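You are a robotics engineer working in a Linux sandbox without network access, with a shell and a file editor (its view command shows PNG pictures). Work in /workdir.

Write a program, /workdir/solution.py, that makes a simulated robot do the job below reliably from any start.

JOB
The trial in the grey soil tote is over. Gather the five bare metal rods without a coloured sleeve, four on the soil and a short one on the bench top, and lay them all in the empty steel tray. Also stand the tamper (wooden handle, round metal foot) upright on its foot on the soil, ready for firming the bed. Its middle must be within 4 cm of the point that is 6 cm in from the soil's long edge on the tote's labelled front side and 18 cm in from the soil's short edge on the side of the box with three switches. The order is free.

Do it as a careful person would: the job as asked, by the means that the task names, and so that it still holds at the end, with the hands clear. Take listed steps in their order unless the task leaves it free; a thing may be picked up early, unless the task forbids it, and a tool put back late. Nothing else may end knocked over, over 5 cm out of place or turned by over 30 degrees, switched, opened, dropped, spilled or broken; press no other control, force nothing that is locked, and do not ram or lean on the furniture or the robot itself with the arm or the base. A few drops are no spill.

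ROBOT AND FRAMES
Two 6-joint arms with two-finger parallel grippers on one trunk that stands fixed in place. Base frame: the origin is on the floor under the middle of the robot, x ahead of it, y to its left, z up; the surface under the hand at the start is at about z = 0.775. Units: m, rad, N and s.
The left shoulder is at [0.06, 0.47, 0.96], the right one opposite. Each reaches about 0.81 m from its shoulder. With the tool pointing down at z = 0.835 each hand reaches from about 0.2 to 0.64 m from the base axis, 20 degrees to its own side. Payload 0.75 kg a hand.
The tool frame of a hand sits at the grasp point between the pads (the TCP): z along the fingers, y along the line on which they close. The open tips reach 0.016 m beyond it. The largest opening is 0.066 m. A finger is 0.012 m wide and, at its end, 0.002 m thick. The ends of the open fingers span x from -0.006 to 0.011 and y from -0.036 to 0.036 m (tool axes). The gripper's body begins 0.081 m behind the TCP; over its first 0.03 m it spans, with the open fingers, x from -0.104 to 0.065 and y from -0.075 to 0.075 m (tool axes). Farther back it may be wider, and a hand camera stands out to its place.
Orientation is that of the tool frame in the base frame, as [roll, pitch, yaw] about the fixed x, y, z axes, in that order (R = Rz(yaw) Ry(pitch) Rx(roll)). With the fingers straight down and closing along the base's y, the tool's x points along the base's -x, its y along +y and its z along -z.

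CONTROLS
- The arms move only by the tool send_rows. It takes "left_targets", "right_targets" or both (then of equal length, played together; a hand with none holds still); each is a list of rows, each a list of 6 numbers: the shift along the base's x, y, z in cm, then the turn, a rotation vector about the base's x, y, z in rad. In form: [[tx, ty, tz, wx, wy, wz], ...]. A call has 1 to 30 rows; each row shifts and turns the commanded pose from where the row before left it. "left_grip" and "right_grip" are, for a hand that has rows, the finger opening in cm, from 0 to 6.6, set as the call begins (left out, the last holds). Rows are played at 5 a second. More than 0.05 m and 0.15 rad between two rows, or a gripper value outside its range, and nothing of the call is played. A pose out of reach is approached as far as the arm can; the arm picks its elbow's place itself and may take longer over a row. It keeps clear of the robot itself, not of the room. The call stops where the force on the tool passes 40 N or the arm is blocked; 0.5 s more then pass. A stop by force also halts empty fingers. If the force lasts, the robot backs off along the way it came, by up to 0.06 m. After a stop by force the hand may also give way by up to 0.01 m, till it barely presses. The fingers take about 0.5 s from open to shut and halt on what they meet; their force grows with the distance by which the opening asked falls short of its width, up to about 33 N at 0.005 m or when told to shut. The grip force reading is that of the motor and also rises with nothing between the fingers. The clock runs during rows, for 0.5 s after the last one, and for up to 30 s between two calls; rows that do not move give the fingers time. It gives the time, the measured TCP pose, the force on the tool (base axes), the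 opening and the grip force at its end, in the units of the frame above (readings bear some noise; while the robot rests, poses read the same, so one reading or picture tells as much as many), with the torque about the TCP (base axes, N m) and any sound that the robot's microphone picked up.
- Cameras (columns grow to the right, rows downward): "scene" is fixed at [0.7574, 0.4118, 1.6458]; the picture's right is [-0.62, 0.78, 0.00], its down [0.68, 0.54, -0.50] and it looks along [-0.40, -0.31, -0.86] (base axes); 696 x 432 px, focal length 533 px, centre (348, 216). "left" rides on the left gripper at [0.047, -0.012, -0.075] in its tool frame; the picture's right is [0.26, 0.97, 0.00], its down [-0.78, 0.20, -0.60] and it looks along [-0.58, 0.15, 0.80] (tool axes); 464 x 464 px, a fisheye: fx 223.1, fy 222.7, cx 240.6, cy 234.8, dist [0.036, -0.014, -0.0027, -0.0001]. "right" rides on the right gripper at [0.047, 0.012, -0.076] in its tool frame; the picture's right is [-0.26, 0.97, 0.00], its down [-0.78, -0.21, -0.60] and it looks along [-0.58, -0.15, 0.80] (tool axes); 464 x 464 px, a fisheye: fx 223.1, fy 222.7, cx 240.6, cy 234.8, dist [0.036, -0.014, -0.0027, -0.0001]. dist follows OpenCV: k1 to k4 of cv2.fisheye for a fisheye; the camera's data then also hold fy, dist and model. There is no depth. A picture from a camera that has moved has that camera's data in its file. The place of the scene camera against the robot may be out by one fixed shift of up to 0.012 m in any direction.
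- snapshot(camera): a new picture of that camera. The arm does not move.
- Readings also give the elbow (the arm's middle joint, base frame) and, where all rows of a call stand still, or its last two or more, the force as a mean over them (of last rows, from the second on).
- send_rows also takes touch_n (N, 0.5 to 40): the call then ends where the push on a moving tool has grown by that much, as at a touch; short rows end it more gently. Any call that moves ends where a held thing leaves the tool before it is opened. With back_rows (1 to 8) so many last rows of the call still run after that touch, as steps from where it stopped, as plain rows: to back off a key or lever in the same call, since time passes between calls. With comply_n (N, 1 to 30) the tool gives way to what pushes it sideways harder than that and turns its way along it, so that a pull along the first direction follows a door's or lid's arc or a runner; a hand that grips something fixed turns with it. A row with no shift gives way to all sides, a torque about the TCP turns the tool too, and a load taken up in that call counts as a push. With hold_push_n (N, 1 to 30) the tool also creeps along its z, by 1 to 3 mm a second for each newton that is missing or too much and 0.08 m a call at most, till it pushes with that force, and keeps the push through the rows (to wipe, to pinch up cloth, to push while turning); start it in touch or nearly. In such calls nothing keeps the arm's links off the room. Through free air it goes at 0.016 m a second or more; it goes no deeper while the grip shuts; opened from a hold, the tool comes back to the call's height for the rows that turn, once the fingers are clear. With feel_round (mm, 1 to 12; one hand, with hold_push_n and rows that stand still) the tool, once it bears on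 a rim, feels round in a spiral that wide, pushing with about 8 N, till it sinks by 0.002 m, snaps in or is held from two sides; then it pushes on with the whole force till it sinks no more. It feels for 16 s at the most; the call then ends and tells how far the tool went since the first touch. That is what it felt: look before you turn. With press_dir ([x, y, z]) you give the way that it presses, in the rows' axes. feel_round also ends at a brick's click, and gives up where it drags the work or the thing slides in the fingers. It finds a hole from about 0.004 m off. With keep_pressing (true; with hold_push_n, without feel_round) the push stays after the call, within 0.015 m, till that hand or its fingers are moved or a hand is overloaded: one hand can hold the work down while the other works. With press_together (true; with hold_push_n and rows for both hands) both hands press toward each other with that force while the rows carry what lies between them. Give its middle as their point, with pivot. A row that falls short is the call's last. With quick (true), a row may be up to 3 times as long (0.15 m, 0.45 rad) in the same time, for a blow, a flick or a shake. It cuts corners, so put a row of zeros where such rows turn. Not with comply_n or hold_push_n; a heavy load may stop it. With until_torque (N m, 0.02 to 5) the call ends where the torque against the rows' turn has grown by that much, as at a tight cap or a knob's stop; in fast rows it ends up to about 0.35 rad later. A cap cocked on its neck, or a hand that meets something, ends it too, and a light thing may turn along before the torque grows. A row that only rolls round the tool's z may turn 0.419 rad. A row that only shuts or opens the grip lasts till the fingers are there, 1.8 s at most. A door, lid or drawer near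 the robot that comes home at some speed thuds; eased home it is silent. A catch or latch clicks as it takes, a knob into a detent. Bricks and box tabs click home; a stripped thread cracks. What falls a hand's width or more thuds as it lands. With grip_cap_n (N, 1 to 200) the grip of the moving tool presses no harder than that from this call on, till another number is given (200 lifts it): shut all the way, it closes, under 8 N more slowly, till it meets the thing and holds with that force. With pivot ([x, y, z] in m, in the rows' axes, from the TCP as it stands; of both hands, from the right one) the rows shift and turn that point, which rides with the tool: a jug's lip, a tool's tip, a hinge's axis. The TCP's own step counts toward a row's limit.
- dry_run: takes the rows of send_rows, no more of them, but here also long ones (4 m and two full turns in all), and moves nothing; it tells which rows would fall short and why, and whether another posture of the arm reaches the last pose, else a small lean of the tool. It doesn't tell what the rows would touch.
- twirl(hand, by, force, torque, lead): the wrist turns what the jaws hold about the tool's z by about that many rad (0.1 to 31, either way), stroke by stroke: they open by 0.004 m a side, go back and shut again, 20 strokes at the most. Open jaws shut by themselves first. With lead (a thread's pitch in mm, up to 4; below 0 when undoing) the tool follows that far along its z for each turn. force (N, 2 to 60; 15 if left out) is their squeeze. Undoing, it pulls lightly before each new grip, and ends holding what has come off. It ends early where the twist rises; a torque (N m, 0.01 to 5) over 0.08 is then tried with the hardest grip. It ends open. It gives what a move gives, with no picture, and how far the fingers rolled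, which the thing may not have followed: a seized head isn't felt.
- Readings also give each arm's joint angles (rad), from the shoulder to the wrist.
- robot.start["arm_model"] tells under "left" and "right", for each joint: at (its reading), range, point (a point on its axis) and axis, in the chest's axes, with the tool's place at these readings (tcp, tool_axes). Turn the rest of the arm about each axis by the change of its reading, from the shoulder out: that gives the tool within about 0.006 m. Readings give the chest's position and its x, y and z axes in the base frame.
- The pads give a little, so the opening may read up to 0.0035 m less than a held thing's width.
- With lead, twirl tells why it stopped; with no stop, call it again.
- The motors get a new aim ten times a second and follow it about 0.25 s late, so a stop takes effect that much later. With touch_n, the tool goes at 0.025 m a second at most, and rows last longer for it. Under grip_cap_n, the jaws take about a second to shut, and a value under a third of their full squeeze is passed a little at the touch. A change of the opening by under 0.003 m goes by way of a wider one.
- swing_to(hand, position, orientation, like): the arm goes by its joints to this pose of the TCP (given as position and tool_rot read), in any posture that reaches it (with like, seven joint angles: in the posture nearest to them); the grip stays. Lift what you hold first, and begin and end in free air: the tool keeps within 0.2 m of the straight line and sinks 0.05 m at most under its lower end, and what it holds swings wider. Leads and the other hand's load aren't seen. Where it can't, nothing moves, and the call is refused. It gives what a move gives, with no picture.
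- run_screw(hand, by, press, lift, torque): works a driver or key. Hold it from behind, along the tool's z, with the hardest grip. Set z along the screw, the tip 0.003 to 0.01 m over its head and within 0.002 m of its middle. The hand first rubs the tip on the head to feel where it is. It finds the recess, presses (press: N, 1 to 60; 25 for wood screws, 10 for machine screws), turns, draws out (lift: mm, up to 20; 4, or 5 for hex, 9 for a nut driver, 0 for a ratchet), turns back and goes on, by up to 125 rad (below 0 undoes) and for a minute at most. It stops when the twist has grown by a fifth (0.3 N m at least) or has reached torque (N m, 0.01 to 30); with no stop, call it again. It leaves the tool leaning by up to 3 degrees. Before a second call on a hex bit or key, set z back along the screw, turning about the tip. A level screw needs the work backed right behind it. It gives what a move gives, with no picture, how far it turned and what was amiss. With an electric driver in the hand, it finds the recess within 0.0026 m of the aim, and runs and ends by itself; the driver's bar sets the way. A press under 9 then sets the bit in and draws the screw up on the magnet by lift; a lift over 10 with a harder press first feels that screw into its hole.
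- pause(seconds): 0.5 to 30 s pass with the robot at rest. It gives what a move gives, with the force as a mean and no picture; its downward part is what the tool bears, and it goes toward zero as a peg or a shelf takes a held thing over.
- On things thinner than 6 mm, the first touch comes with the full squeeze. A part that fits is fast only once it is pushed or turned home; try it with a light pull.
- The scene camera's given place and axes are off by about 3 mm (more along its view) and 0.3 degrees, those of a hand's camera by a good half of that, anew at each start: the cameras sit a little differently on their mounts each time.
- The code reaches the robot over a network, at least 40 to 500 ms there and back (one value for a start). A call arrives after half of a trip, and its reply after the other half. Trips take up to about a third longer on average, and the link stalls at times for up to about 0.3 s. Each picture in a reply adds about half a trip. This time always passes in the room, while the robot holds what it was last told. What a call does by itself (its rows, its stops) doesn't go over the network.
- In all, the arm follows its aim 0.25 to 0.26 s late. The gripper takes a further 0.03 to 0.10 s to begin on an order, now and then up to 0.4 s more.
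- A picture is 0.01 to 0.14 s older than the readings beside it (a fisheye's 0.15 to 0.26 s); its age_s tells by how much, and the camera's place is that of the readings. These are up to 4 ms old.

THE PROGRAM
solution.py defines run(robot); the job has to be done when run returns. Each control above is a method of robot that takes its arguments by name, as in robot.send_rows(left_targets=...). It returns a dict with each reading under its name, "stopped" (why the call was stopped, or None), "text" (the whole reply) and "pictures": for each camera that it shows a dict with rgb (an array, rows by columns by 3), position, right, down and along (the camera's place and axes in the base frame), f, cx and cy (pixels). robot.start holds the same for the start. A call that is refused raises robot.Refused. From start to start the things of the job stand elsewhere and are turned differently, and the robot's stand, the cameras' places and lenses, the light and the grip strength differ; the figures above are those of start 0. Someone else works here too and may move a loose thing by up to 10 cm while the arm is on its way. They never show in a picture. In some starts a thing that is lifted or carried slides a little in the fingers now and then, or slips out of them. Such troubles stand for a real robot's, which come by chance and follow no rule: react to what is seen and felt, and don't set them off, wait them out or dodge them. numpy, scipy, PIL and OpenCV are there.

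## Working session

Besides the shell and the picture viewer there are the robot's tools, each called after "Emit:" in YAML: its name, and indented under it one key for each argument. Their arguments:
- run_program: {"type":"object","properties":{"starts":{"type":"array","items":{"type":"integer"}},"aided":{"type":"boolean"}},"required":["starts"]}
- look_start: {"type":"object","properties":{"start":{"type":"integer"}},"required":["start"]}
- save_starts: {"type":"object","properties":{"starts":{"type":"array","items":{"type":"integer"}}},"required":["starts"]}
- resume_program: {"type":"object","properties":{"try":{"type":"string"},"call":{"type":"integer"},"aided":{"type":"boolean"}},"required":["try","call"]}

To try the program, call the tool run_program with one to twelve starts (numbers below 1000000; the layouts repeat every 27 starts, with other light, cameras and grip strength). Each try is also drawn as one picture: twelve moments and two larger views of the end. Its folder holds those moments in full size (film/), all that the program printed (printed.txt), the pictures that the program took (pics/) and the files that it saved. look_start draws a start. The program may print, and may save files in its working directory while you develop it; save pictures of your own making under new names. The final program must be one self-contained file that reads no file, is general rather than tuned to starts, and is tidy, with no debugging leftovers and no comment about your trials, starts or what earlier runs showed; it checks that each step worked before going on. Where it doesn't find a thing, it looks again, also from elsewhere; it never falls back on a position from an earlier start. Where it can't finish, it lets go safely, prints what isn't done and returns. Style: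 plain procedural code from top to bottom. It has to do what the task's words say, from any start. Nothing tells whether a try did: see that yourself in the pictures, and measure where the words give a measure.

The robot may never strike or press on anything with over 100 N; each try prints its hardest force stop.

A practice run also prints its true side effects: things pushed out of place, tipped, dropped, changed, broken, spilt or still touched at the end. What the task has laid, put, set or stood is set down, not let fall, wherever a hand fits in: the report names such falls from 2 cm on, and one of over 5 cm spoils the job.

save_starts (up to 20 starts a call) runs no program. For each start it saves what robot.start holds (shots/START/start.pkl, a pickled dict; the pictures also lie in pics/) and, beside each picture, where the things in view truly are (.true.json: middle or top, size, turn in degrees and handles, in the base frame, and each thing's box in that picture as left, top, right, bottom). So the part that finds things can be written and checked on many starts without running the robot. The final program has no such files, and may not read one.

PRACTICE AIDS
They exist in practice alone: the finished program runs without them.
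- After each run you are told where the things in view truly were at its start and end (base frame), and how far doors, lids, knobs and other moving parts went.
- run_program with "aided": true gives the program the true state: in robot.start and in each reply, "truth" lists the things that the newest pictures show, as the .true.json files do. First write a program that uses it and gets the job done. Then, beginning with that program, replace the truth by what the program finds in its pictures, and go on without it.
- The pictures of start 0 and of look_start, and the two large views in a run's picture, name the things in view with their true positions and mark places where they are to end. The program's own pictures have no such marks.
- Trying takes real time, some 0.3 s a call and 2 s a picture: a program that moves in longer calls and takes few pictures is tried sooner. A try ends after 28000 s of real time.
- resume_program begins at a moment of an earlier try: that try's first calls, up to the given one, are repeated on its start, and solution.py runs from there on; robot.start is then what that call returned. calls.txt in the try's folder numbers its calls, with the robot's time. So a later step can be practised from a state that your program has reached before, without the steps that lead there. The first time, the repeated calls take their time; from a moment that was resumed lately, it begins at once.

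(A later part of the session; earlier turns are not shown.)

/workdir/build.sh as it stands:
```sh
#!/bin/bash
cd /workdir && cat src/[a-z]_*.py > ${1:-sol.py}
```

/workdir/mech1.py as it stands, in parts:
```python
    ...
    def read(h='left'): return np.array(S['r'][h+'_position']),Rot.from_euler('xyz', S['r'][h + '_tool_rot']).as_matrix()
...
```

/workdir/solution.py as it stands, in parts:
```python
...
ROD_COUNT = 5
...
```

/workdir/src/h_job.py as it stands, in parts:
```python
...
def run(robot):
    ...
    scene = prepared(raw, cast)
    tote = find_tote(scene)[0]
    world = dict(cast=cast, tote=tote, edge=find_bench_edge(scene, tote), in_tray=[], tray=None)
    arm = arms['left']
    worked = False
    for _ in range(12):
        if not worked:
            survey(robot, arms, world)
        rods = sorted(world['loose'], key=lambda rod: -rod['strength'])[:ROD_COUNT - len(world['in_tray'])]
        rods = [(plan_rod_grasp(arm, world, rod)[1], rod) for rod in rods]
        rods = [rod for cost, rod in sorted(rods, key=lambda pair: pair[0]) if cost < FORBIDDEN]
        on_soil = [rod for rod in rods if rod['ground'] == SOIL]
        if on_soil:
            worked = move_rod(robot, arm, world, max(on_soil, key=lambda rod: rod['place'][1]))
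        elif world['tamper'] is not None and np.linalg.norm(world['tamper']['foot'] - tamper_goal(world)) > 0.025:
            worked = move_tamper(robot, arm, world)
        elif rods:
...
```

Emit:
run_program:
  starts: [1,4,5]
  aided: true

```text
start 1: the program ran to its end; ended at 267 s after 139 calls; force stops 0; side effects: none; picture: runs/010_start1/film.png
truly, at the start (base frame, m): top metal rod middle [0.622, 0.305, 0.856], turned -87.0 degrees; steel tray top [0.363, 0.257, 0.778], turned -169.0 degrees; thick metal rod middle [0.625, 0.251, 0.857], turned -92.0 degrees; long metal rod middle [0.631, 0.19, 0.858], turned -86.0 degrees; bottom metal rod middle [0.626, 0.157, 0.857], turned -91.0 degrees; short metal rod middle [0.394, -0.017, 0.785], turned -90.0 degrees; soil tamper middle [0.363, -0.1, 0.842], turned -168.0 degrees; near soil patch top [0.605, 0.26, 0.848], turned -90.0 degrees; steel tray middle [0.363, 0.257, 0.787], turned -169.0 degrees
truly, at the end (base frame, m): top metal rod middle [0.27, 0.242, 0.789], turned -171.0 degrees; steel tray top [0.37, 0.259, 0.778], turned -169.0 degrees; thick metal rod middle [0.302, 0.258, 0.791], turned 156.0 degrees; long metal rod middle [0.355, 0.257, 0.791], turned 11.0 degrees; bottom metal rod middle [0.411, 0.268, 0.789], turned 10.0 degrees; short metal rod middle [0.475, 0.304, 0.789], turned -167.0 degrees; soil tamper middle [0.606, 0.269, 0.914], turned -128.0 degrees; near soil patch top [0.605, 0.26, 0.848], turned -90.0 degrees; steel tray middle [0.37, 0.259, 0.787], turned -169.0 degrees
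truly, parts that move: high spot switch turns from -18 (shut) to 18 (open) degrees: 18 at the start, 18 to 18 on the way, 18 at the end; light bar switch turns from -18 (shut) to 18 (open) degrees: 18 at the start, 18 to 18 on the way, 18 at the end
5   8.8] L0.433 F [16 -6 -2] g14.5   
          TRUE short metal rod [ 471.  285.  916. -169.   93.]
      look19 off [-7.3 -2.4  6.2] twist [ 2.2  0.3 -1. ] NOT LOCATED
   tray check [ 0.022 -0.024  0.288] 0.13
  230.8 l n8 [ 383.9  222.8 1035.6] [-80.5   1.1  -5.3] L0.496 F [-5  6 -8] g14.6   
          TRUE short metal rod [ 388.  229. 1023. -170.   79.]
      reg 8 10 [ 4.2 -3.1 -3.7] [-1.2 -1.4 -0.9]
      look20 off [-7.3 -2.4  6.2] twist [ 2.2  0.3 -1. ] NOT LOCATED
   tray [0.363 0.276 0.188] 0.58
  234.4 l n10 [458.3 292.9 888.5] [-79.2   9.2   9.9] L0.406 F [ 1 -2  6] g14.6   
          TRUE short metal rod [ 466.  300.  876. -169.   94.]
  236.0 l n5 [460.  294.3 825.4] [-79.    8.6   8.9] L0.398 F [1 0 6] g14.6   
          TRUE short metal rod [ 468.  302.  812. -168.   93.]
  239.5 l n15 [461.3 294.1 801.9] [-79.    9.    9.2] L0.395 F [-4  2  9] g14.6 HP  
          TRUE short metal rod [ 470.  302.  789. -167.   91.]
  241.5 l n7 [461.3 294.1 801.9] [-79.1   9.    9.2] L0.395 F [ 0  0 11] g14.6 HP  
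   down [0.9 1.1 4.8 3.  7.9 2.9]
  242.7 l n2 [464.7 295.  804.2] [-78.9   9.7   9.5] L0.395 F [2 2 8] g35.7   
          TRUE top metal rod [ 270.  242.  789. -172.   88.]
          TRUE thick metal rod [302. 258. 791. 108.  88.]
          TRUE long metal rod [356. 256. 791.  11.  88.]
          TRUE short metal rod [ 476.  303.  789. -167.   90.]
          TRUE steel tray [ 371.  258.  787. -169.    0.]
  244.5 l n6 [455.  297.3 861.3] [-79.4   6.7   7.7] L0.406 F [ 0  0 -9] g36.8   
          TRUE thick metal rod [302. 258. 791. 156.  88.]
  245.7 l n3 [456.6 296.6 889.7] [-79.3   6.7   7.7] L0.415 F [ 1  0 -8] g36.8   
  247.8 l n8 [ 374.5  232.9 1034.1] [-79.9   0.8  -6. ] L0.486 F [ 1  1 -8] g65.5   
      reg 46 51 [ 4.7 -0.6 -2. ] [-1.9 -1.4 -0.6]
      look21 off [-1.1 -5.7  6. ] twist [ 1.  -1.8 -0.6] 
   tray [0.37  0.262 0.18 ] 0.66
   tamper [(array([0.479, 0.355, 0.775]), 0.09)]
  253.1 l n14 [ 269.7  581.2 1093.3] [0.1 1.3 1.2] L0.405 F [-8 -4 -8] g65.5   
   tray [0.362 0.262 0.188] 0.33
   tamper [(array([0.608, 0.27 , 0.848]), 0.58), (array([0.547, 0.442, 0.775]), 0.16)]
  262.0 l n13 [ 371.6  223.6 1030.2] [-74.4  -0.1  -5.7] L0.490 F [-11  10  -6] g65.5   
      reg 63 63 [-0.2  4.7 -0.9] [-0.5  0.2 -0.2]
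      look22 off [-1.7 -1.9  5.4] twist [ 1.3 -2.3 -0.4] 
   tray [0.369 0.262 0.178] 0.65
   tamper [(array([0.479, 0.356, 0.775]), 0.09)]
  267.1 l n13 [ 272.   578.5 1075.6] [-0.3 -0.1 -0.7] L0.397 F [-2 -2 -8] g65.5

start 4: the program ran to its end; ended at 387 s after 184 calls; force stops 0; side effects: rod across was dropped, not set down; picture: runs/010_start4/film.png
truly, at the start (base frame, m): top metal rod middle [0.622, 0.255, 0.856], turned -87.0 degrees; steel tray top [0.355, 0.115, 0.778], turned 10.0 degrees; thick metal rod middle [0.625, 0.201, 0.857], turned -92.0 degrees; long metal rod middle [0.63, 0.14, 0.858], turned -86.0 degrees; bottom metal rod middle [0.626, 0.107, 0.857], turned -91.0 degrees; short metal rod middle [0.394, -0.067, 0.785], turned -90.0 degrees; soil tamper middle [0.261, -0.104, 0.842], turned -175.0 degrees; near soil patch top [0.605, 0.21, 0.848], turned -90.0 degrees; steel tray middle [0.355, 0.115, 0.787], turned 10.0 degrees
truly, at the end (base frame, m): top metal rod middle [0.291, 0.101, 0.789], turned 13.0 degrees; steel tray top [0.357, 0.115, 0.778], turned 10.0 degrees; thick metal rod middle [0.25, 0.097, 0.791], turned -169.0 degrees; long metal rod middle [0.302, 0.104, 0.801], turned -15.0 degrees; bottom metal rod middle [0.354, 0.111, 0.789], turned 8.0 degrees; short metal rod middle [0.408, 0.126, 0.789], turned -168.0 degrees; soil tamper middle [0.605, 0.215, 0.914], turned -132.0 degrees; near soil patch top [0.605, 0.21, 0.848], turned -90.0 degrees
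truly, parts that move: high spot switch turns from -18 (shut) to 18 (open) degrees: 18 at the start, 18 to 18 on the way, 18 at the end; light bar switch turns from -18 (shut) to 18 (open) degrees: 18 at the start, 18 to 18 on the way, 18 at the end; low spot switch turns from -18 (shut) to 18 (open) degrees: 18 at the start, 18 to 18 on the way, 18 at the end
9.6] twist [-2.1  1.7  4.6] NOT LOCATED
   again []
  336.4 l n4 [695.9 341.5 978.4] [-11.1  25.5  35.4] L0.574 F [20 -8 -1] g65.7   
  337.5 l n3 [ 695.3  340.5 1006.6] [-10.7  25.1  37.9] L0.574 F [ 9 -4 -4] g65.7   
  341.5 l n17 [ 274.1  582.  1114.1] [1.7 0.4 2.5] L0.415 F [11  2  6] g65.7   
  342.7 l n3 [ 267.3  580.  1082.3] [ 0.3 -0.3  0. ] L0.391 F [10  6  8] g65.7   
   tray [0.35  0.124 0.178] 0.5
   tamper [(array([0.602, 0.226, 0.848]), 0.74), (array([0.454, 0.222, 0.775]), 0.06)]
   rod (660 352 -12 L52 w17 s0.80 ny g0.848)
  347.7 l n15 [ 348.3  166.  1026.8] [89.7  1.1 -4. ] L0.507 F [-12  15  -8] g65.7   
      reg 77 82 [ 7.8 -8.5 -3.9] [1.1 1.3 0.1]
      look30 off [-7.1 15.9  6.7] twist [-3.3  0.6  4.4] 
   tray [0.357 0.123 0.173] 0.65
   tamper [(array([0.49 , 0.073, 0.775]), 0.09)]
  350.8 l n3 [ 354.6  158.  1055. ] [89.9  2.3 -3. ] L0.524 F [-14  15 -10] g65.7   
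  355.8 l n22 [696.2 340.5 965.3] [-12.6  25.2  32.9] L0.574 F [-9  4  1] g65.7   
      reg 17 33 [-1.7 -1.7 -3.9] [-0.   0.9  0. ]
      look31 off [-9.2 14.2  1.5] twist [-3.   1.4  4.5] 
   again []
  358.4 l n5 [693.9 337.3 988.4] [-14.5  28.1  34.2] L0.573 F [ 7 -3 -4] g65.7   
  359.5 l n3 [ 695.5  336.3 1018.8] [-13.2  28.1  37.6] L0.574 F [ -4   2 -10] g65.7   
  363.5 l n17 [ 271.7  583.9 1115.7] [1.8 0.3 2.4] L0.424 F [10  4  6] g65.7   
  364.7 l n3 [ 267.7  580.5 1081. ] [ 0.1 -0.2 -0. ] L0.398 F [8 6 8] g65.7   
   tray [0.35  0.124 0.178] 0.5
   tamper [(array([0.602, 0.226, 0.848]), 0.74), (array([0.454, 0.222, 0.775]), 0.06)]
   rod (660 353 -12 L52 w17 s0.80 ny g0.848)
  370.2 l n15 [ 349.1  164.  1026.3] [89.6  1.1 -4. ] L0.502 F [-12  14  -8] g65.7   
      reg 80 83 [ 4.6 -1.6  3.4] [1.1 0.7 0.1]
      look32 off [-5.7 14.1  5.9] twist [-3.7  0.2  4.4] 
   tray [0.356 0.122 0.175] 0.67
   tamper [(array([0.49 , 0.073, 0.775]), 0.09)]
  373.6 l n3 [ 351.9  163.4 1053.8] [89.7  2.  -2.7] L0.515 F [-11  14 -11] g65.7   
  378.3 l n21 [695.5 340.3 966.8] [-12.8  19.9  32.8] L0.573 F [ 4 -2  6] g65.7   
      reg 21 47 [-1.6 -3.1 -4.7] [-0.5  1.6  0.2]
      look33 off [-5.7 14.1  5.9] twist [-3.7  0.2  4.4] NOT LOCATED
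   again []
  380.5 l n3 [695.4 338.6 965.3] [-13.9  20.   32.6] L0.573 F [15 -6 -3] g65.7   
  381.7 l n3 [698.1 340.  994. ] [-13.1  19.9  35.2] L0.575 F [ -5   1 -10] g65.7   
  385.7 l n17 [ 274.6  584.6 1116.8] [1.5 0.3 2.8] L0.423 F [10  4  6] g65.7   
  387.1 l n4 [ 267.3  579.4 1080.3] [ 0.4 -0.2 -0.3] L0.394 F [10  7  8] g65.7

start 5: the program ran to its end; ended at 313 s after 146 calls; force stops 0; side effects: none; picture: runs/010_start5/film.png
truly, at the start (base frame, m): top metal rod middle [0.622, 0.255, 0.856], turned -87.0 degrees; steel tray top [0.327, 0.199, 0.778], turned -85.0 degrees; thick metal rod middle [0.625, 0.201, 0.857], turned -92.0 degrees; long metal rod middle [0.63, 0.14, 0.858], turned -86.0 degrees; bottom metal rod middle [0.626, 0.107, 0.857], turned -91.0 degrees; short metal rod middle [0.394, -0.067, 0.785], turned -90.0 degrees; soil tamper middle [0.264, -0.116, 0.842], turned -161.0 degrees; near soil patch top [0.605, 0.21, 0.848], turned -90.0 degrees; steel tray middle [0.327, 0.199, 0.787], turned -85.0 degrees
truly, at the end (base frame, m): top metal rod middle [0.317, 0.304, 0.789], turned -87.0 degrees; steel tray top [0.327, 0.199, 0.778], turned -85.0 degrees; thick metal rod middle [0.321, 0.246, 0.791], turned -87.0 degrees; long metal rod middle [0.323, 0.204, 0.79], turned 94.0 degrees; bottom metal rod middle [0.323, 0.157, 0.789], turned 94.0 degrees; short metal rod middle [0.333, 0.103, 0.789], turned 94.0 degrees; soil tamper middle [0.605, 0.209, 0.914], turned -115.0 degrees; near soil patch top [0.605, 0.21, 0.848], turned -90.0 degrees
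truly, parts that move: high spot switch turns from -18 (shut) to 18 (open) degrees: 18 at the start, 18 to 18 on the way, 18 at the end; light bar switch turns from -18 (shut) to 18 (open) degrees: 18 at the start, 18 to 18 on the way, 18 at the end
[ 0.336  0.11   0.794  0.073  0.    -0.396] 0.87
  269.8 l n5 [383.4 -56.9 867.3] [-180.1    5.   -20.6] L0.575 F [ 0  0 -9] g14.8   
          TRUE short metal rod [394. -62. 860. -90.  89.]
  276.4 l n34 [343.3  97.1 936.5] [ -4.8   1.5 -24.2] L0.561 F [ 19 -19  -1] g14.8   
          TRUE short metal rod [342.  96. 925.  86.  90.]
  277.8 l n34 [340.7 105.4 940.2] [  3.4   5.3 -26. ] L0.558 F [ 18 -20  -2] g14.8   
          TRUE short metal rod [339. 103. 929.  94.  92.]
  279.0 l n3 [334.3 111.8 926.3] [  4.4   0.6 -22.6] L0.529 F [ 17 -18  -1] g14.8   
          TRUE short metal rod [333. 109. 915.  95.  88.]
      reg 40 44 [ 0.6  2.1 -2.9] [ 1.1 -0.4  0.3]
      look19 off [-5.1  3.3 -1.9] twist [-0.  -1.8  0.9] 
   tray check [-0.002  0.001  0.015] 0.37
  282.1 l n7 [335.5 109.9 843.1] [  4.4  -1.8 -21.3] L0.507 F [ 0 -2  6] g14.8   
          TRUE short metal rod [334. 104. 835.  94.  87.]
  283.2 l n3 [333.2 112.2 820.9] [  4.3  -0.  -23. ] L0.509 F [-14  12   2] g14.8   
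          TRUE short metal rod [331. 107. 812.  94.  89.]
  286.6 l n14 [335.4 110.3 797.1] [  4.3  -0.5 -23. ] L0.509 F [ 1  1 11] g14.8 HP  
          TRUE short metal rod [333. 105. 789.  94.  90.]
  288.4 l n6 [335.4 110.2 797. ] [  4.4  -0.6 -23. ] L0.509 F [ 0  1 11] g14.8 HP  
   down [ -0.4   0.    2.7   2.6 -11.2  -6.1]
  290.4 l n2 [335.4 110.2 797.1] [  4.3  -0.7 -23. ] L0.509 F [ 0 -1  1] g36.7   
  292.2 l n6 [331.3 114.3 850.9] [  4.2   1.4 -24.9] L0.516 F [  1  -2 -10] g36.7   
  293.2 l n2 [332.9 112.6 865.9] [  4.4   1.4 -24.9] L0.520 F [ 1  0 -9] g36.7   
  295.4 l n8 [ 366.2  201.  1033.1] [ 3.6 -0.2 -5.7] L0.511 F [ 1 -2 -9] g66.0   
      reg 133 137 [1.5 0.9 1.3] [-0.1  0.  -0.2]
      look20 off [-3.7  3.9 -0.6] twist [ 0.1 -1.7  1. ] 
   tray [ 0.323  0.204 -1.5  ] 0.82
   tamper [(array([0.259, 0.075, 0.775]), 0.08)]
  301.1 l n14 [ 268.5  582.4 1095.1] [-0.1 -2.1  1.3] L0.414 F [-4 -3 -8] g66.0   
  302.1 l n2 [ 271.   580.4 1084.4] [-0.7 -0.2  0.4] L0.406 F [4 2 7] g66.0   
   tray [ 0.322  0.206 -1.492] 0.85
   tamper [(array([0.602, 0.216, 0.848]), 0.72), (array([0.375, 0.34 , 0.775]), 0.08)]
  307.5 l n14 [ 360.7  208.8 1027.2] [-0.6  1.2 -5.5] L0.502 F [-12  11  -7] g66.0   
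      reg 142 142 [ 0.4 -0.3 -0.2] [ 0.1  0.  -0.1]
      look21 off [-3.2  3.7 -0.8] twist [ 0.  -1.7  1.1] 
   tray [ 0.322  0.204 -1.497] 0.8
   tamper [(array([0.259, 0.075, 0.775]), 0.09)]
  313.4 l n14 [ 271.1  576.7 1079.6] [ 0.4 -1.3 -0.9] L0.405 F [-1 -1 -9] g66.0
```

```bash
cd /workdir; ls -la --time-style=full-iso runs/010_start*/printed.txt; grep -v "^      reg" runs/010_start4/printed.txt | cut -c1-170 | head -230
```

```text
-rw-r--r-- 1 agent agent 19759 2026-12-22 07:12:51.799478633 +0000 runs/010_start1/printed.txt
-rw-r--r-- 1 agent agent 24794 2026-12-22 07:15:35.919685565 +0000 runs/010_start4/printed.txt
-rw-r--r-- 1 agent agent 19179 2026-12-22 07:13:15.491477569 +0000 runs/010_start5/printed.txt
          TRUE top metal rod [622. 255. 856. -87.  87.]
          TRUE thick metal rod [625. 201. 857. -92.  89.]
          TRUE long metal rod [630. 140. 858. -86.  90.]
          TRUE bottom metal rod [626. 107. 857. -91.  90.]
          TRUE short metal rod [394. -67. 785. -90.  90.]
          TRUE soil tamper [ 261. -104.  842. -175.    0.]
          TRUE steel tray [355. 115. 787.  10.   0.]
    3.4 r n14 [ 267.5 -549.2 1089. ] [-0.1  1.1  0.5] L0.397 F [ -7   5 -10] g66.1   
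    5.8 l n9 [ 267.9  578.7 1084.1] [-0.  -0.6  0.5] L0.400 F [-2 -2  3] g66.1   
   tray [0.348 0.125 0.168] 0.5
   tamper [(array([0.658, 0.24 , 0.848]), 0.07), (array([ 0.252, -0.098,  0.775]), 0.71)]
   rod (629 148 5 L148 w15 s1.00 ny g0.848)
   rod (619 264 3 L130 w13 s0.99 ny g0.848)
   rod (625 116 -1 L138 w14 s0.99 ny g0.848)
   rod (622 211 -3 L132 w13 s0.93 ny g0.848)
   rod (660 353 -8 L54 w17 s0.81 ny g0.848)
   rod (388 -61 1 L112 w13 s0.95 yy g0.775)
   17.2 l n17 [ 358.    88.4 1023.7] [-75.2  -0.   -6.5] L0.569 F [-18  21 -11] g66.1   
      look1 off [-1.4 15.   6.4] twist [3.5 1.  5.2] 
   tray [0.353 0.123 0.18 ] 0.66
   tamper [(array([ 0.272, -0.107,  0.775]), 0.11)]
   rod (394 -63 1 L110 w13 s0.97 ny g0.775)
   23.9 l n15 [621.1 266.4 959.4] [ 2.8 -2.3 20. ] L0.571 F [-28  14  -7] g66.1   
          TRUE soil probe [610. 550. 785.   0.   0.]
      look2 off [-3.9 21.5 -4. ] twist [2.6 3.2 3.7] 
   again ['(619 268 4 L130 w14 s0.99 ny g0.848)']
   grasp [ 0.622  0.268  0.867  0.069 -0.     0.3  ] 0.11 (619 268 4 L130 w14 s0.99 ny g0.848)
   26.6 l n4 [622.4 266.7 914.7] [ 4.2 -0.1 17.3] L0.571 F [-4  2  4] g28.9   
   28.0 l n3 [622.6 266.9 890.3] [ 4.2 -0.2 17.4] L0.565 F [ 8 -5  7] g28.9   
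   29.4 l n4 [621.6 267.  866. ] [ 3.6 -0.1 17.4] L0.559 F [ 6 -3  6] g28.9   
   down [-0.2 -0.8 -0.6 -6.4 -0.9  4.4] [-0.2 -0.7]
   30.6 l n2 [621.6 267.2 865.6] [ 3.7 -0.2 17.4] L0.558 F [ 5 -2  7] g14.6   
   32.4 l n6 [623.8 263.2 917.2] [ 4.   0.2 16.6] L0.577 F [-28  14  -6] g14.6   
          TRUE top metal rod [624. 248. 907. -88.  86.]
   lay [ 0.252  0.102  0.798 -1.391 -0.15   0.305] 0.16
   34.0 l n4 [627.3 262.  941.7] [ 3.8 -1.4 20.5] L0.573 F [ 32 -14   4] g14.6   
          TRUE top metal rod [628. 248. 930. -86.  90.]
   35.2 l n3 [624.6 262.6 962.6] [ 3.7 -2.5 22.4] L0.569 F [ 31 -15   4] g14.6   
          TRUE top metal rod [626. 248. 951. -85.  92.]
   39.8 l n20 [252.8 102.8 958.3] [-79.3 -10.6  19.9] L0.414 F [ 4 -3  6] g14.6   
          TRUE top metal rod [ 255.   89.  949. -166.   96.]
   41.0 l n3 [250.8 102.5 928.2] [-79.9  -8.6  17.6] L0.407 F [0 3 3] g14.6   
          TRUE top metal rod [ 254.   90.  918. -168.   94.]
      look3 off [-3.9 21.5 -4. ] twist [2.6 3.2 3.7] NOT LOCATED
   tray check [-0.013  0.02  -0.015] 0.32
   43.8 l n8 [ 344.6   97.6 1025.2] [-80.1  -0.5  -6.1] L0.563 F [-15  22 -12] g14.6   
          TRUE top metal rod [ 348.   94. 1017.  178.   70.]
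      look4 off [-4.8 13.1 -0.3] twist [2.9 1.7 5.3] 
   tray [0.349 0.125 0.183] 0.54
   46.2 l n10 [325.6  93.8 988.3] [-81.2  -2.5  -1.3] L0.525 F [-10  14  -5] g0.0  stopped in row 4 (left hand): the held thing left the tool; the commanded pose is now t
          TRUE top metal rod [309. 108. 789.  18.  88.]
The load slipped out of the fingers.
   50.2 l n17 [ 271.6  577.5 1085.3] [-0.2  0.3  0.2] L0.396 F [-8 -4 -8] g65.8   
          TRUE top metal rod [299. 105. 789.  18.  88.]
   tray [0.347 0.124 0.17 ] 0.5
   tamper [(array([0.67 , 0.181, 0.848]), 0.06), (array([ 0.252, -0.098,  0.775]), 0.71)]
   rod (628 148 5 L148 w15 s1.00 ny g0.848)
   rod (624 116 -1 L136 w13 s0.99 ny g0.848)
   rod (622 212 -3 L132 w12 s0.93 ny g0.848)
   rod (660 352 -13 L52 w17 s0.80 ny g0.848)
   rod (388 -61 1 L112 w13 s0.95 yy g0.775)
   55.9 l n17 [ 346.8   84.7 1026.2] [-89.8  -0.3  -6. ] L0.567 F [-15  23 -11] g65.8   
      look5 off [-2.7 14.   5.2] twist [3.3 0.7 4.9] 
   tray [0.354 0.123 0.185] 0.73
   tamper [(array([ 0.254, -0.107,  0.775]), 0.23)]
   rod (393 -63 1 L116 w13 s0.98 yy g0.775)
   63.1 l n15 [693.8 340.5 961.1] [-13.2  21.2  30.9] L0.573 F [-29  11  -3] g65.8   
      look6 off [-3.4 24.4 -4.2] twist [2.  2.8 3.8] 
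   again []
   68.2 l n17 [ 276.2  580.3 1085.3] [0.6 0.1 0.5] L0.397 F [11  3  6] g65.8   
   tray [0.346 0.124 0.17 ] 0.49
   tamper [(array([0.67 , 0.181, 0.848]), 0.06), (array([ 0.252, -0.098,  0.775]), 0.71)]
   rod (629 148 5 L148 w15 s1.00 ny g0.848)
   rod (625 116 -1 L138 w13 s0.99 ny g0.848)
   rod (622 211 -3 L132 w12 s0.92 ny g0.848)
   rod (660 353 -10 L54 w17 s0.80 ny g0.848)
   rod (388 -61 1 L112 w12 s0.95 yy g0.775)
   73.9 l n15 [ 341.9  164.6 1029.5] [90.   0.5 -4.1] L0.517 F [-12  14  -8] g65.8   
      look7 off [-3.4 24.4 -4.2] twist [2.  2.8 3.8] NOT LOCATED
   tray [0.383 0.123 0.188] 0.52
   tamper [(array([0.515, 0.075, 0.775]), 0.04)]
   rod (237 -8 90 L88 w17 s0.81 nn g0.775)
   82.7 l n16 [619.5 211.  958. ] [-2.9 -8.3 23.4] L0.572 F [-25  13  -6] g65.8   
      look8 off [-2.5 19.2 -4.6] twist [1.4 2.8 3.9] 
   again ['(625 212 -3 L134 w14 s0.95 yy g0.848)']
   grasp [ 0.627  0.213  0.868 -0.045 -0.09   0.35 ] 0.37 (625 212 -3 L134 w14 s0.95 yy g0.848)
   85.5 l n4 [628.6 211.2 913.2] [-2.5 -5.2 20.5] L0.576 F [-28  16  -3] g28.8   
   86.7 l n3 [629.3 213.6 897.6] [-2.5 -5.2 20.5] L0.572 F [ 7 -4  6] g28.8   
   87.7 l n2 [627.6 214.2 891.6] [-2.6 -5.1 20.1] L0.570 F [-3  2  3] g28.8   
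   89.0 l n4 [626.7 214.3 863.7] [-2.5 -5.2 19.9] L0.565 F [ 9 -3  5] g28.8   
   down [-0.4  1.6 -4.1  1.2  0.1 -1.8] [-0.5  1.6]
   90.2 l n2 [626.3 214.  863.3] [-2.5 -5.2 19.8] L0.565 F [-14   8   1] g16.9   
   92.0 l n6 [631.4 210.  917. ] [-2.4 -4.9 19.2] L0.585 F [-31  17  -6] g16.8   
          TRUE thick metal rod [630. 197. 911. -93.  88.]
   lay [ 0.281  0.102  0.798 -1.383 -0.15   0.346] 0.11
   93.6 l n4 [632.  204.8 937.3] [-2.4 -9.6 23.2] L0.574 F [ 32 -17   3] g16.8   
          TRUE thick metal rod [631. 191. 930. -91.  92.]
   94.8 l n3 [633.3 210.3 961.4] [ -2.2 -10.6  24.7] L0.574 F [ 21 -11  -1] g16.8   
          TRUE thick metal rod [633. 197. 954. -91.  94.]
   99.0 l n18 [282.6 103.6 961.3] [-79.2 -10.4  22.2] L0.423 F [ 4 -5  6] g16.8   
          TRUE thick metal rod [ 285.   93.  960. -168.   94.]
  100.2 l n3 [279.2 101.8 932.3] [-79.8  -8.6  20.6] L0.414 F [ 3 -2  6] g16.8   
          TRUE thick metal rod [ 282.   92.  931. -169.   93.]
      look9 off [-2.5 19.2 -4.6] twist [1.4 2.8 3.9] NOT LOCATED
   tray check [-0.031  0.02  -0.027] 0.36
  103.0 l n8 [ 364.9   97.8 1023.4] [-95.   -0.4  -6.6] L0.572 F [-17  22 -12] g16.8   
          TRUE thick metal rod [ 369.   95. 1024.  166.   66.]
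      look10 off [-8.2 12.  -0.9] twist [2.2 1.3 5. ] 
   tray [0.35  0.124 0.19 ] 0.39
  109.3 l n10 [250.3 105.2 869.1] [-78.3  -9.   12.6] L0.401 F [ 11 -15  -4] g16.8   
          TRUE thick metal rod [ 258.  104.  865. -169.   83.]
  110.7 l n4 [249.9  99.9 842.4] [-79.5  -7.7  16.1] L0.387 F [ 4 -2  6] g16.8   
          TRUE thick metal rod [ 259.   98.  837. -169.   86.]
  111.7 l n2 [246.  104.4 824.2] [-79.1  -8.8  13.8] L0.387 F [-7 10  1] g16.8   
          TRUE thick metal rod [ 255.  103.  820. -169.   84.]
  115.0 l n14 [248.4 100.  795.2] [-79.1  -8.7  14.8] L0.385 F [ 1  0 14] g16.8 HP  
          TRUE thick metal rod [ 257.   98.  790. -168.   88.]
   down [-0.4 -2.3 -2.5  0.2 -1.4 11.8]
  116.2 l n2 [246.2  97.3 797. ] [-79.1  -8.9  15.2] L0.385 F [ 0 -1 17] g37.8   
          TRUE top metal rod [302. 103. 789.  17.  88.]
          TRUE thick metal rod [ 264.   97.  790. -168.   88.]
          TRUE steel tray [362. 114. 787.  10.   0.]
  118.0 l n6 [243.1 108.1 851.7] [-78.9  -9.6  12.2] L0.393 F [ -2   2 -10] g38.8   
          TRUE thick metal rod [ 252.   97.  791. -171.   88.]
  119.0 l n2 [244.  106.2 866.6] [-78.8  -9.7  12.1] L0.399 F [ -2   1 -10] g38.8   
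  121.2 l n8 [ 348.8   79.9 1043.3] [-94.6   0.2  -3.8] L0.576 F [-16  23 -12] g65.7   
      look11 off [-4.6 13.   5.7] twist [2.6 0.2 5. ] 
   tray [0.361 0.123 0.173] 0.75
   tamper [(array([ 0.255, -0.105,  0.775]), 0.23)]
   rod (392 -63 1 L116 w14 s0.97 yy g0.775)
  128.0 l n14 [619.2 146.2 953.5] [-175.6    8.1  -32.6] L0.572 F [-25  16  -3] g65.7   
      look12 off [ 1.4 15.1 -3.3] twist [ 0.9 -3.3  3.3] 
   again ['(630 148 4 L150 w15 s0.99 ny g0.848)']
   grasp [ 0.618  0.147  0.865 -3.075  0.09  -0.5  ] 0.51 (630 148 4 L150 w15 s1.00 ny g0.848)
  130.6 l n3 [621.7 148.3 918.4] [-176.2    5.6  -29.5] L0.571 F [ 6 -4  8] g29.0   
  131.8 l n3 [618.3 148.  887.9] [-176.4    5.2  -28.7] L0.564 F [-2  2  5] g29.0   
  133.1 l n4 [618.5 147.7 863.2] [-176.2    5.2  -28.6] L0.561 F [ 6 -4  5] g29.0   
   down [ 0.4  0.6 -1.8  0.3  0.7  0.9] [-3.5  0.5]
  134.3 l n2 [618.  147.7 862.4] [-176.2    5.1  -28.6] L0.561 F [-7  7  4] g15.0   
          TRUE long metal rod [630. 144. 858. -86.  91.]
  136.1 l n6 [623.9 143.8 913.8] [-176.1    4.5  -27.9] L0.580 F [-27  21  -5] g15.0   
          TRUE long metal rod [635. 139. 909. -86.  90.]
   lay [ 0.299  0.1    0.794 -1.398  0.    -0.499] 0.28
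  137.8 l n5 [625.2 141.7 947.3] [-176.     8.6  -31.8] L0.573 F [ 18 -13  -3] g15.0   
          TRUE long metal rod [638. 137. 943. -85.  94.]
  139.0 l n3 [625.1 142.2 976.1] [-176.    10.6  -33.8] L0.572 F [ 29 -21   3] g15.0   
          TRUE long metal rod [638. 138. 971. -85.  96.]
  143.4 l n19 [297.5 101.  957.9] [-80.6   2.  -29. ] L0.574 F [ 3 -8  6] g15.0   
          TRUE long metal rod [296. 106. 959.   9.  97.]
  144.6 l n3 [299.9 100.4 918.5] [-80.2  -0.5 -26.3] L0.562 F [  6 -13   3] g15.0   
          TRUE long metal rod [298. 104. 919.  10.  95.]
      look13 off [-6.4 19.3  4.4] twist [2.5 0.7 5.8] 
   tray check [-0.002  0.004 -0.003] 0.39
  147.6 l n7 [300.2 101.3 828.2] [-79.9   0.3 -27.8] L0.544 F [ 4 -6  4] g15.0   
          TRUE long metal rod [306. 100. 820.  11.  93.]
  151.6 l n17 [301.6 101.6 816.3] [-79.9   0.8 -27.7] L0.543 F [-1  1 11] g15.0 HP  
          TRUE long metal rod [307. 101. 808.  11.  90.]
  154.7 l n13 [301.6 101.6 816.2] [-79.9   0.8 -27.7] L0.543 F [ 0 -1 10] g15.0 HP  
   down [ 2.2  1.9 22.3  3.1 14.7 15.9]
   lay [ 0.299  0.1    0.794 -1.398  0.    -0.499] 0.28
  156.4 l n4 [296.3 109.3 833.9] [-79.7  -0.3 -30.7] L0.544 F [ -1   4 -10] g15.0   
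          TRUE long metal rod [302. 109. 826.  11.  92.]
  157.5 l n3 [301.   98.7 863.7] [-80.1   0.6 -27.6] L0.549 F [  7 -15  -4] g15.0   
          TRUE long metal rod [307.  98. 855.  11.  89.]
  159.1 l n5 [300.9  96.9 920.4] [-80.2  -0.1 -28.8] L0.565 F [ -2   4 -10] g15.0   
          TRUE long metal rod [307.  96. 912.  10.  90.]
      look14 off [-4.8 16.7  6.3] twist [3.2 1.1 6. ] 
   tray check [-0.003  0.002 -0.008] 0.41
  162.1 l n7 [302.7  97.3 848.1] [-80.1   0.9 -25.7] L0.539 F [ 4 -6  5] g15.0   
          TRUE long metal rod [307.  99. 837.  10.  87.]
  163.3 l n3 [298.5 103.  820.8] [-80.1  -0.2 -29.1] L0.540 F [-11  24   2] g15.0   
          TRUE long metal rod [303. 105. 811.  11.  90.]
  166.7 l n14 [298.9 102.8 818.3] [-80.2   0.  -29. ] L0.540 F [-7 13  8] g15.0 HP  
          TRUE long metal rod [303. 105. 808.  11.  90.]
  170.1 l n14 [299.1 101.9 818.2] [-80.3   0.1 -29. ] L0.540 F [-4  7  9] g15.0 HP  
   down [-0.2  2.2 24.2 -2.5  2.  -7. ]
  171.2 l n2 [298.1 102.4 814. ] [-80.2  -0.2 -29.2] L0.540 F [-7 14  6] g37.0   
  173.0 l n6 [296.6 103.7 874. ] [-80.   -0.9 -31.3] L0.551 F [-3  5 -8] g37.0   
  175.0 l n7 [ 357.9   89.9 1028.6] [-79.7  -0.4  -5.6] L0.572 F [-1  2 -7] g65.9   
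      look15 off [-1.5 16.   5.1] twist [3.5 1.  5.1] 
   tray [0.36  0.124 0.175] 0.67
   tamper [(array([0.47 , 0.217, 0.775]), 0.08)]
   rod (405 -63 -179 L88 w13 s0.97 yn g0.775)
  182.7 l n17 [618.  119.6 972.3] [-181.8   11.2  -33.1] L0.581 F [-25  17  -5] g65.9   
      look16 off [-2.  10.5 -4.9] twist [ 1.1 -1.7  4.1] 
   again ['(661 114 -1 L64 w15 s0.92 ny g0.848)']
   grasp [ 0.62   0.114  0.864 -3.159  0.09  -0.6  ] 0.72 (624 114 -1 L137 w15 s0.99 ny g0.848)
  185.2 l n4 [622.4 115.1 916.2] [-181.     5.9  -35.4] L0.574 F [ 7 -5  7] g29.0   
  186.4 l n3 [620.7 115.2 888.9] [-180.9    5.2  -34.3] L0.571 F [ 4 -4  6] g29.0   
  187.9 l n4 [619.  113.8 861.4] [-181.4    4.9  -34.4] L0.567 F [ 4 -3  6] g29.0   
   down [-1.1 -0.7 -3.1 -6.8 -4.8 -0.2] [ 2.9 -0.7]
  189.1 l n2 [618.3 112.9 860.2] [-181.5    4.9  -34.4] L0.566 F [-1  1  4] g14.5   
          TRUE bottom metal rod [626. 114. 858. -94.  89.]
  190.8 l n6 [624.1 111.8 913.6] [-181.4    4.4  -33.6] L0.583 F [-27  21  -5] g14.5   
          TRUE bottom metal rod [631. 111. 911. -94.  89.]
   lay [ 0.346  0.116  0.795 -1.396  0.15  -0.6  ] 0.46
  192.6 l n5 [628.1 110.4 947.7] [-181.    11.9  -37.7] L0.573 F [ 29 -21   1] g14.5   
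          TRUE bottom metal rod [636. 110. 944. -91.  93.]
  193.8 l n3 [625.  112.5 975.4] [-181.3   13.   -39.4] L0.570 F [ 28 -22   2] g14.5   
          TRUE bottom metal rod [633. 112. 972. -90.  95.]
  198.4 l n20 [344.6 116.8 957.2] [-80.5  10.5 -34.7] L0.581 F [-2  5  1] g14.5   
          TRUE bottom metal rod [348. 117. 962.  10.  94.]
  199.6 l n3 [344.4 115.3 918.9] [-80.    8.2 -32.5] L0.570 F [  8 -16   4] g14.5   
          TRUE bottom metal rod [347. 115. 924.   9.  92.]
      look17 off [-7.8 17.9  3.2] twist [2.2 1.  5.7] 
   tray check [-0.003  0.001 -0.005] 0.31
  202.6 l n7 [347.7 115.6 833.6] [-80.    8.6 -33.4] L0.561 F [ 4 -7  4] g14.5   
          TRUE bottom metal rod [356. 108. 830.   9.  90.]
  203.6 l n2 [345.5 119.1 820.7] [-79.8   8.5 -34.9] L0.561 F [-13  24   2] g14.5   
          TRUE bottom metal rod [354. 111. 818.  10.  92.]
  206.9 l n14 [346.9 117.4 794.4] [-79.9   8.9 -34.4] L0.561 F [-2  2 13] g14.5 HP  
          TRUE bottom metal rod [355. 109. 792.  10.  92.]
   down [ 1.   1.9 -0.7  1.2  5.6 -0.6]
  208.1 l n2 [351.1 118.8 796.2] [-79.9   9.7 -34.5] L0.561 F [ 2  0 12] g35.5   
          TRUE top metal rod [291. 101. 789.  15.  88.]
          TRUE long metal rod [303. 104. 801. -14.  79.]
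          TRUE bottom metal rod [354. 111. 789.   8.  88.]
          TRUE steel tray [357. 115. 787.  10.   0.]
  209.9 l n6 [343.1 122.7 845.6] [-80.2   7.9 -37.1] L0.564 F [-2  4 -9] g36.3   
  211.1 l n3 [344.3 120.7 874.9] [-80.3   7.9 -37.1] L0.569 F [-3  5 -8] g36.3   
  213.1 l n7 [ 356.6   92.5 1030.4] [-79.   -0.5  -5.8] L0.577 F [  5 -10  -1] g66.2   
      look18 off [-3.  15.8  3.6] twist [3.2 1.  5.2] 
   tray [0.356 0.124 0.175] 0.65
   tamper [(array([0.465, 0.217, 0.775]), 0.08)]
   rod (404 -63 -180 L90 w13 s0.97 yn g0.775)
  218.7 l n9 [244.7 -73.7 974.4] [-70.6   0.8  33.7] L0.508 F [ 3 -8  6] g66.2   
  219.8 l n3 [243.4 -77.1 953.2] [-71.3   0.4  31.3] L0.512 F [-8 22 -5] g66.2   
      look19 off [ 4.7 16.7 -1.2] twist [1.2 1.9 3.1] 
   tamper again [ 0.258 -0.1    0.775] 0.74
  222.5 l n6 [ 258.3 -102.8  872.4] [-71.4   0.2  31. ] L0.519 F [-7 20  2] g66.2   
```

View /workdir/runs/010_start4/film.png

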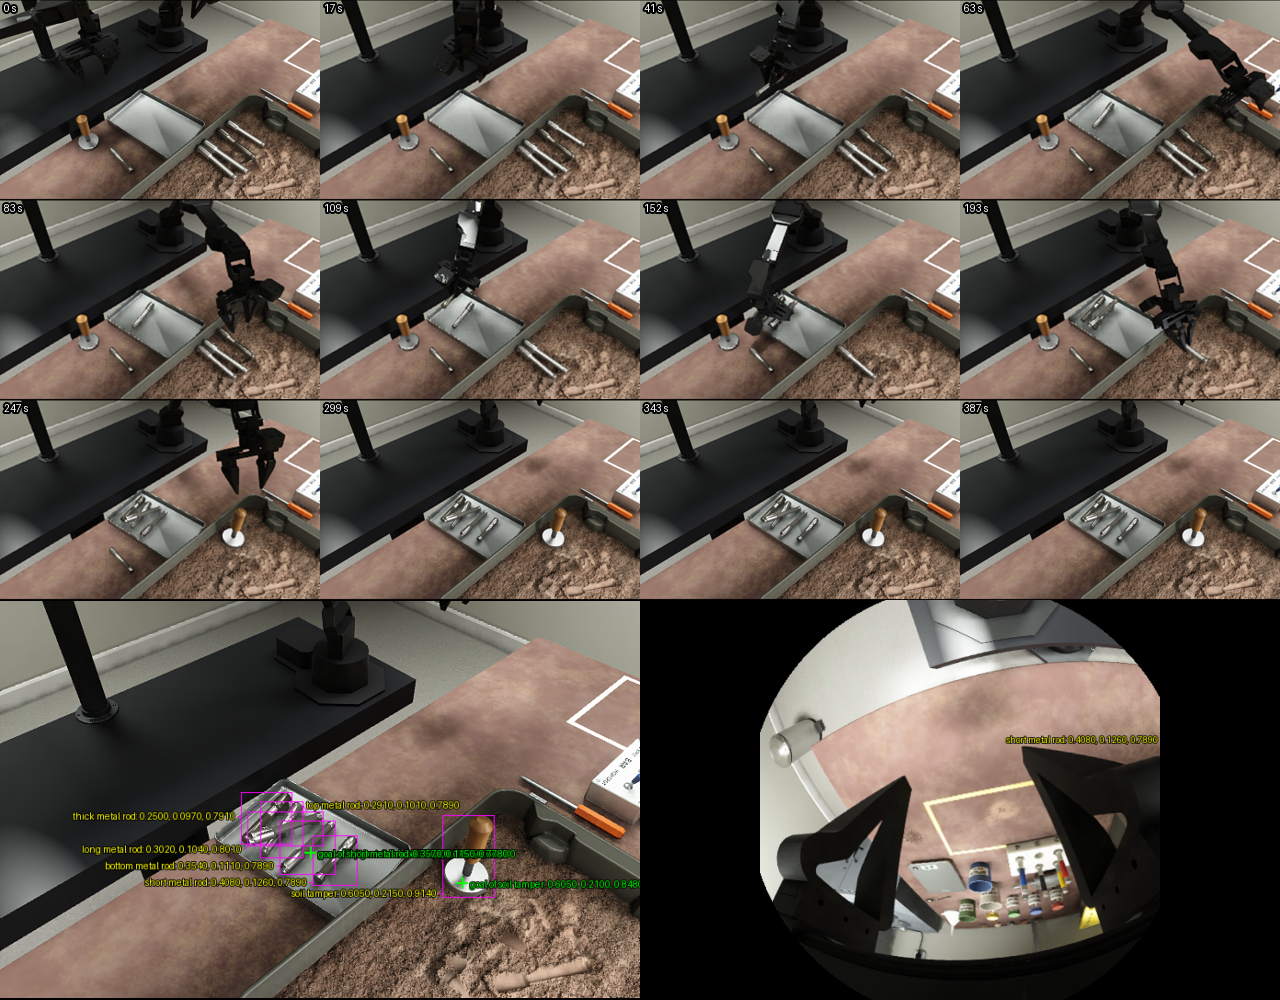

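```bash
cd /workdir; python3 - <<'E'
import re
p='src/h_job.py'; s=open(p).read()
s=s.replace("""        rods = sorted(world['loose'], key=lambda rod: -rod['strength'])[:ROD_COUNT - len(world['in_tray'])]""","""        rods = sorted([rod for rod in world['loose'] if rod['length'] > 0.07], key=lambda rod: -rod['strength'])[:ROD_COUNT - len(world['in_tray'])]""")
open(p,'w').write(s)
E
./build.sh solution.py; cat runs/010_start4/calls.txt | head -30
```

```text
1 3.4 s send_rows
2 5.8 s send_rows
3 5.9 s snapshot
4 7.8 s snapshot
5 17.2 s send_rows
6 17.3 s snapshot
7 23.9 s send_rows
8 24.0 s snapshot
9 26.6 s send_rows
10 28.0 s send_rows
11 29.4 s send_rows
12 30.6 s send_rows
13 32.4 s send_rows
14 34.0 s send_rows
15 35.2 s send_rows
16 39.8 s send_rows
17 41.0 s send_rows
18 41.1 s snapshot
19 43.8 s send_rows
20 43.9 s snapshot
21 46.2 s send_rows
22 50.2 s send_rows
23 50.3 s snapshot
24 55.9 s send_rows
25 56.0 s snapshot
26 63.1 s send_rows
27 63.1 s snapshot
28 68.2 s send_rows
29 68.3 s snapshot
30 73.9 s send_rows
```

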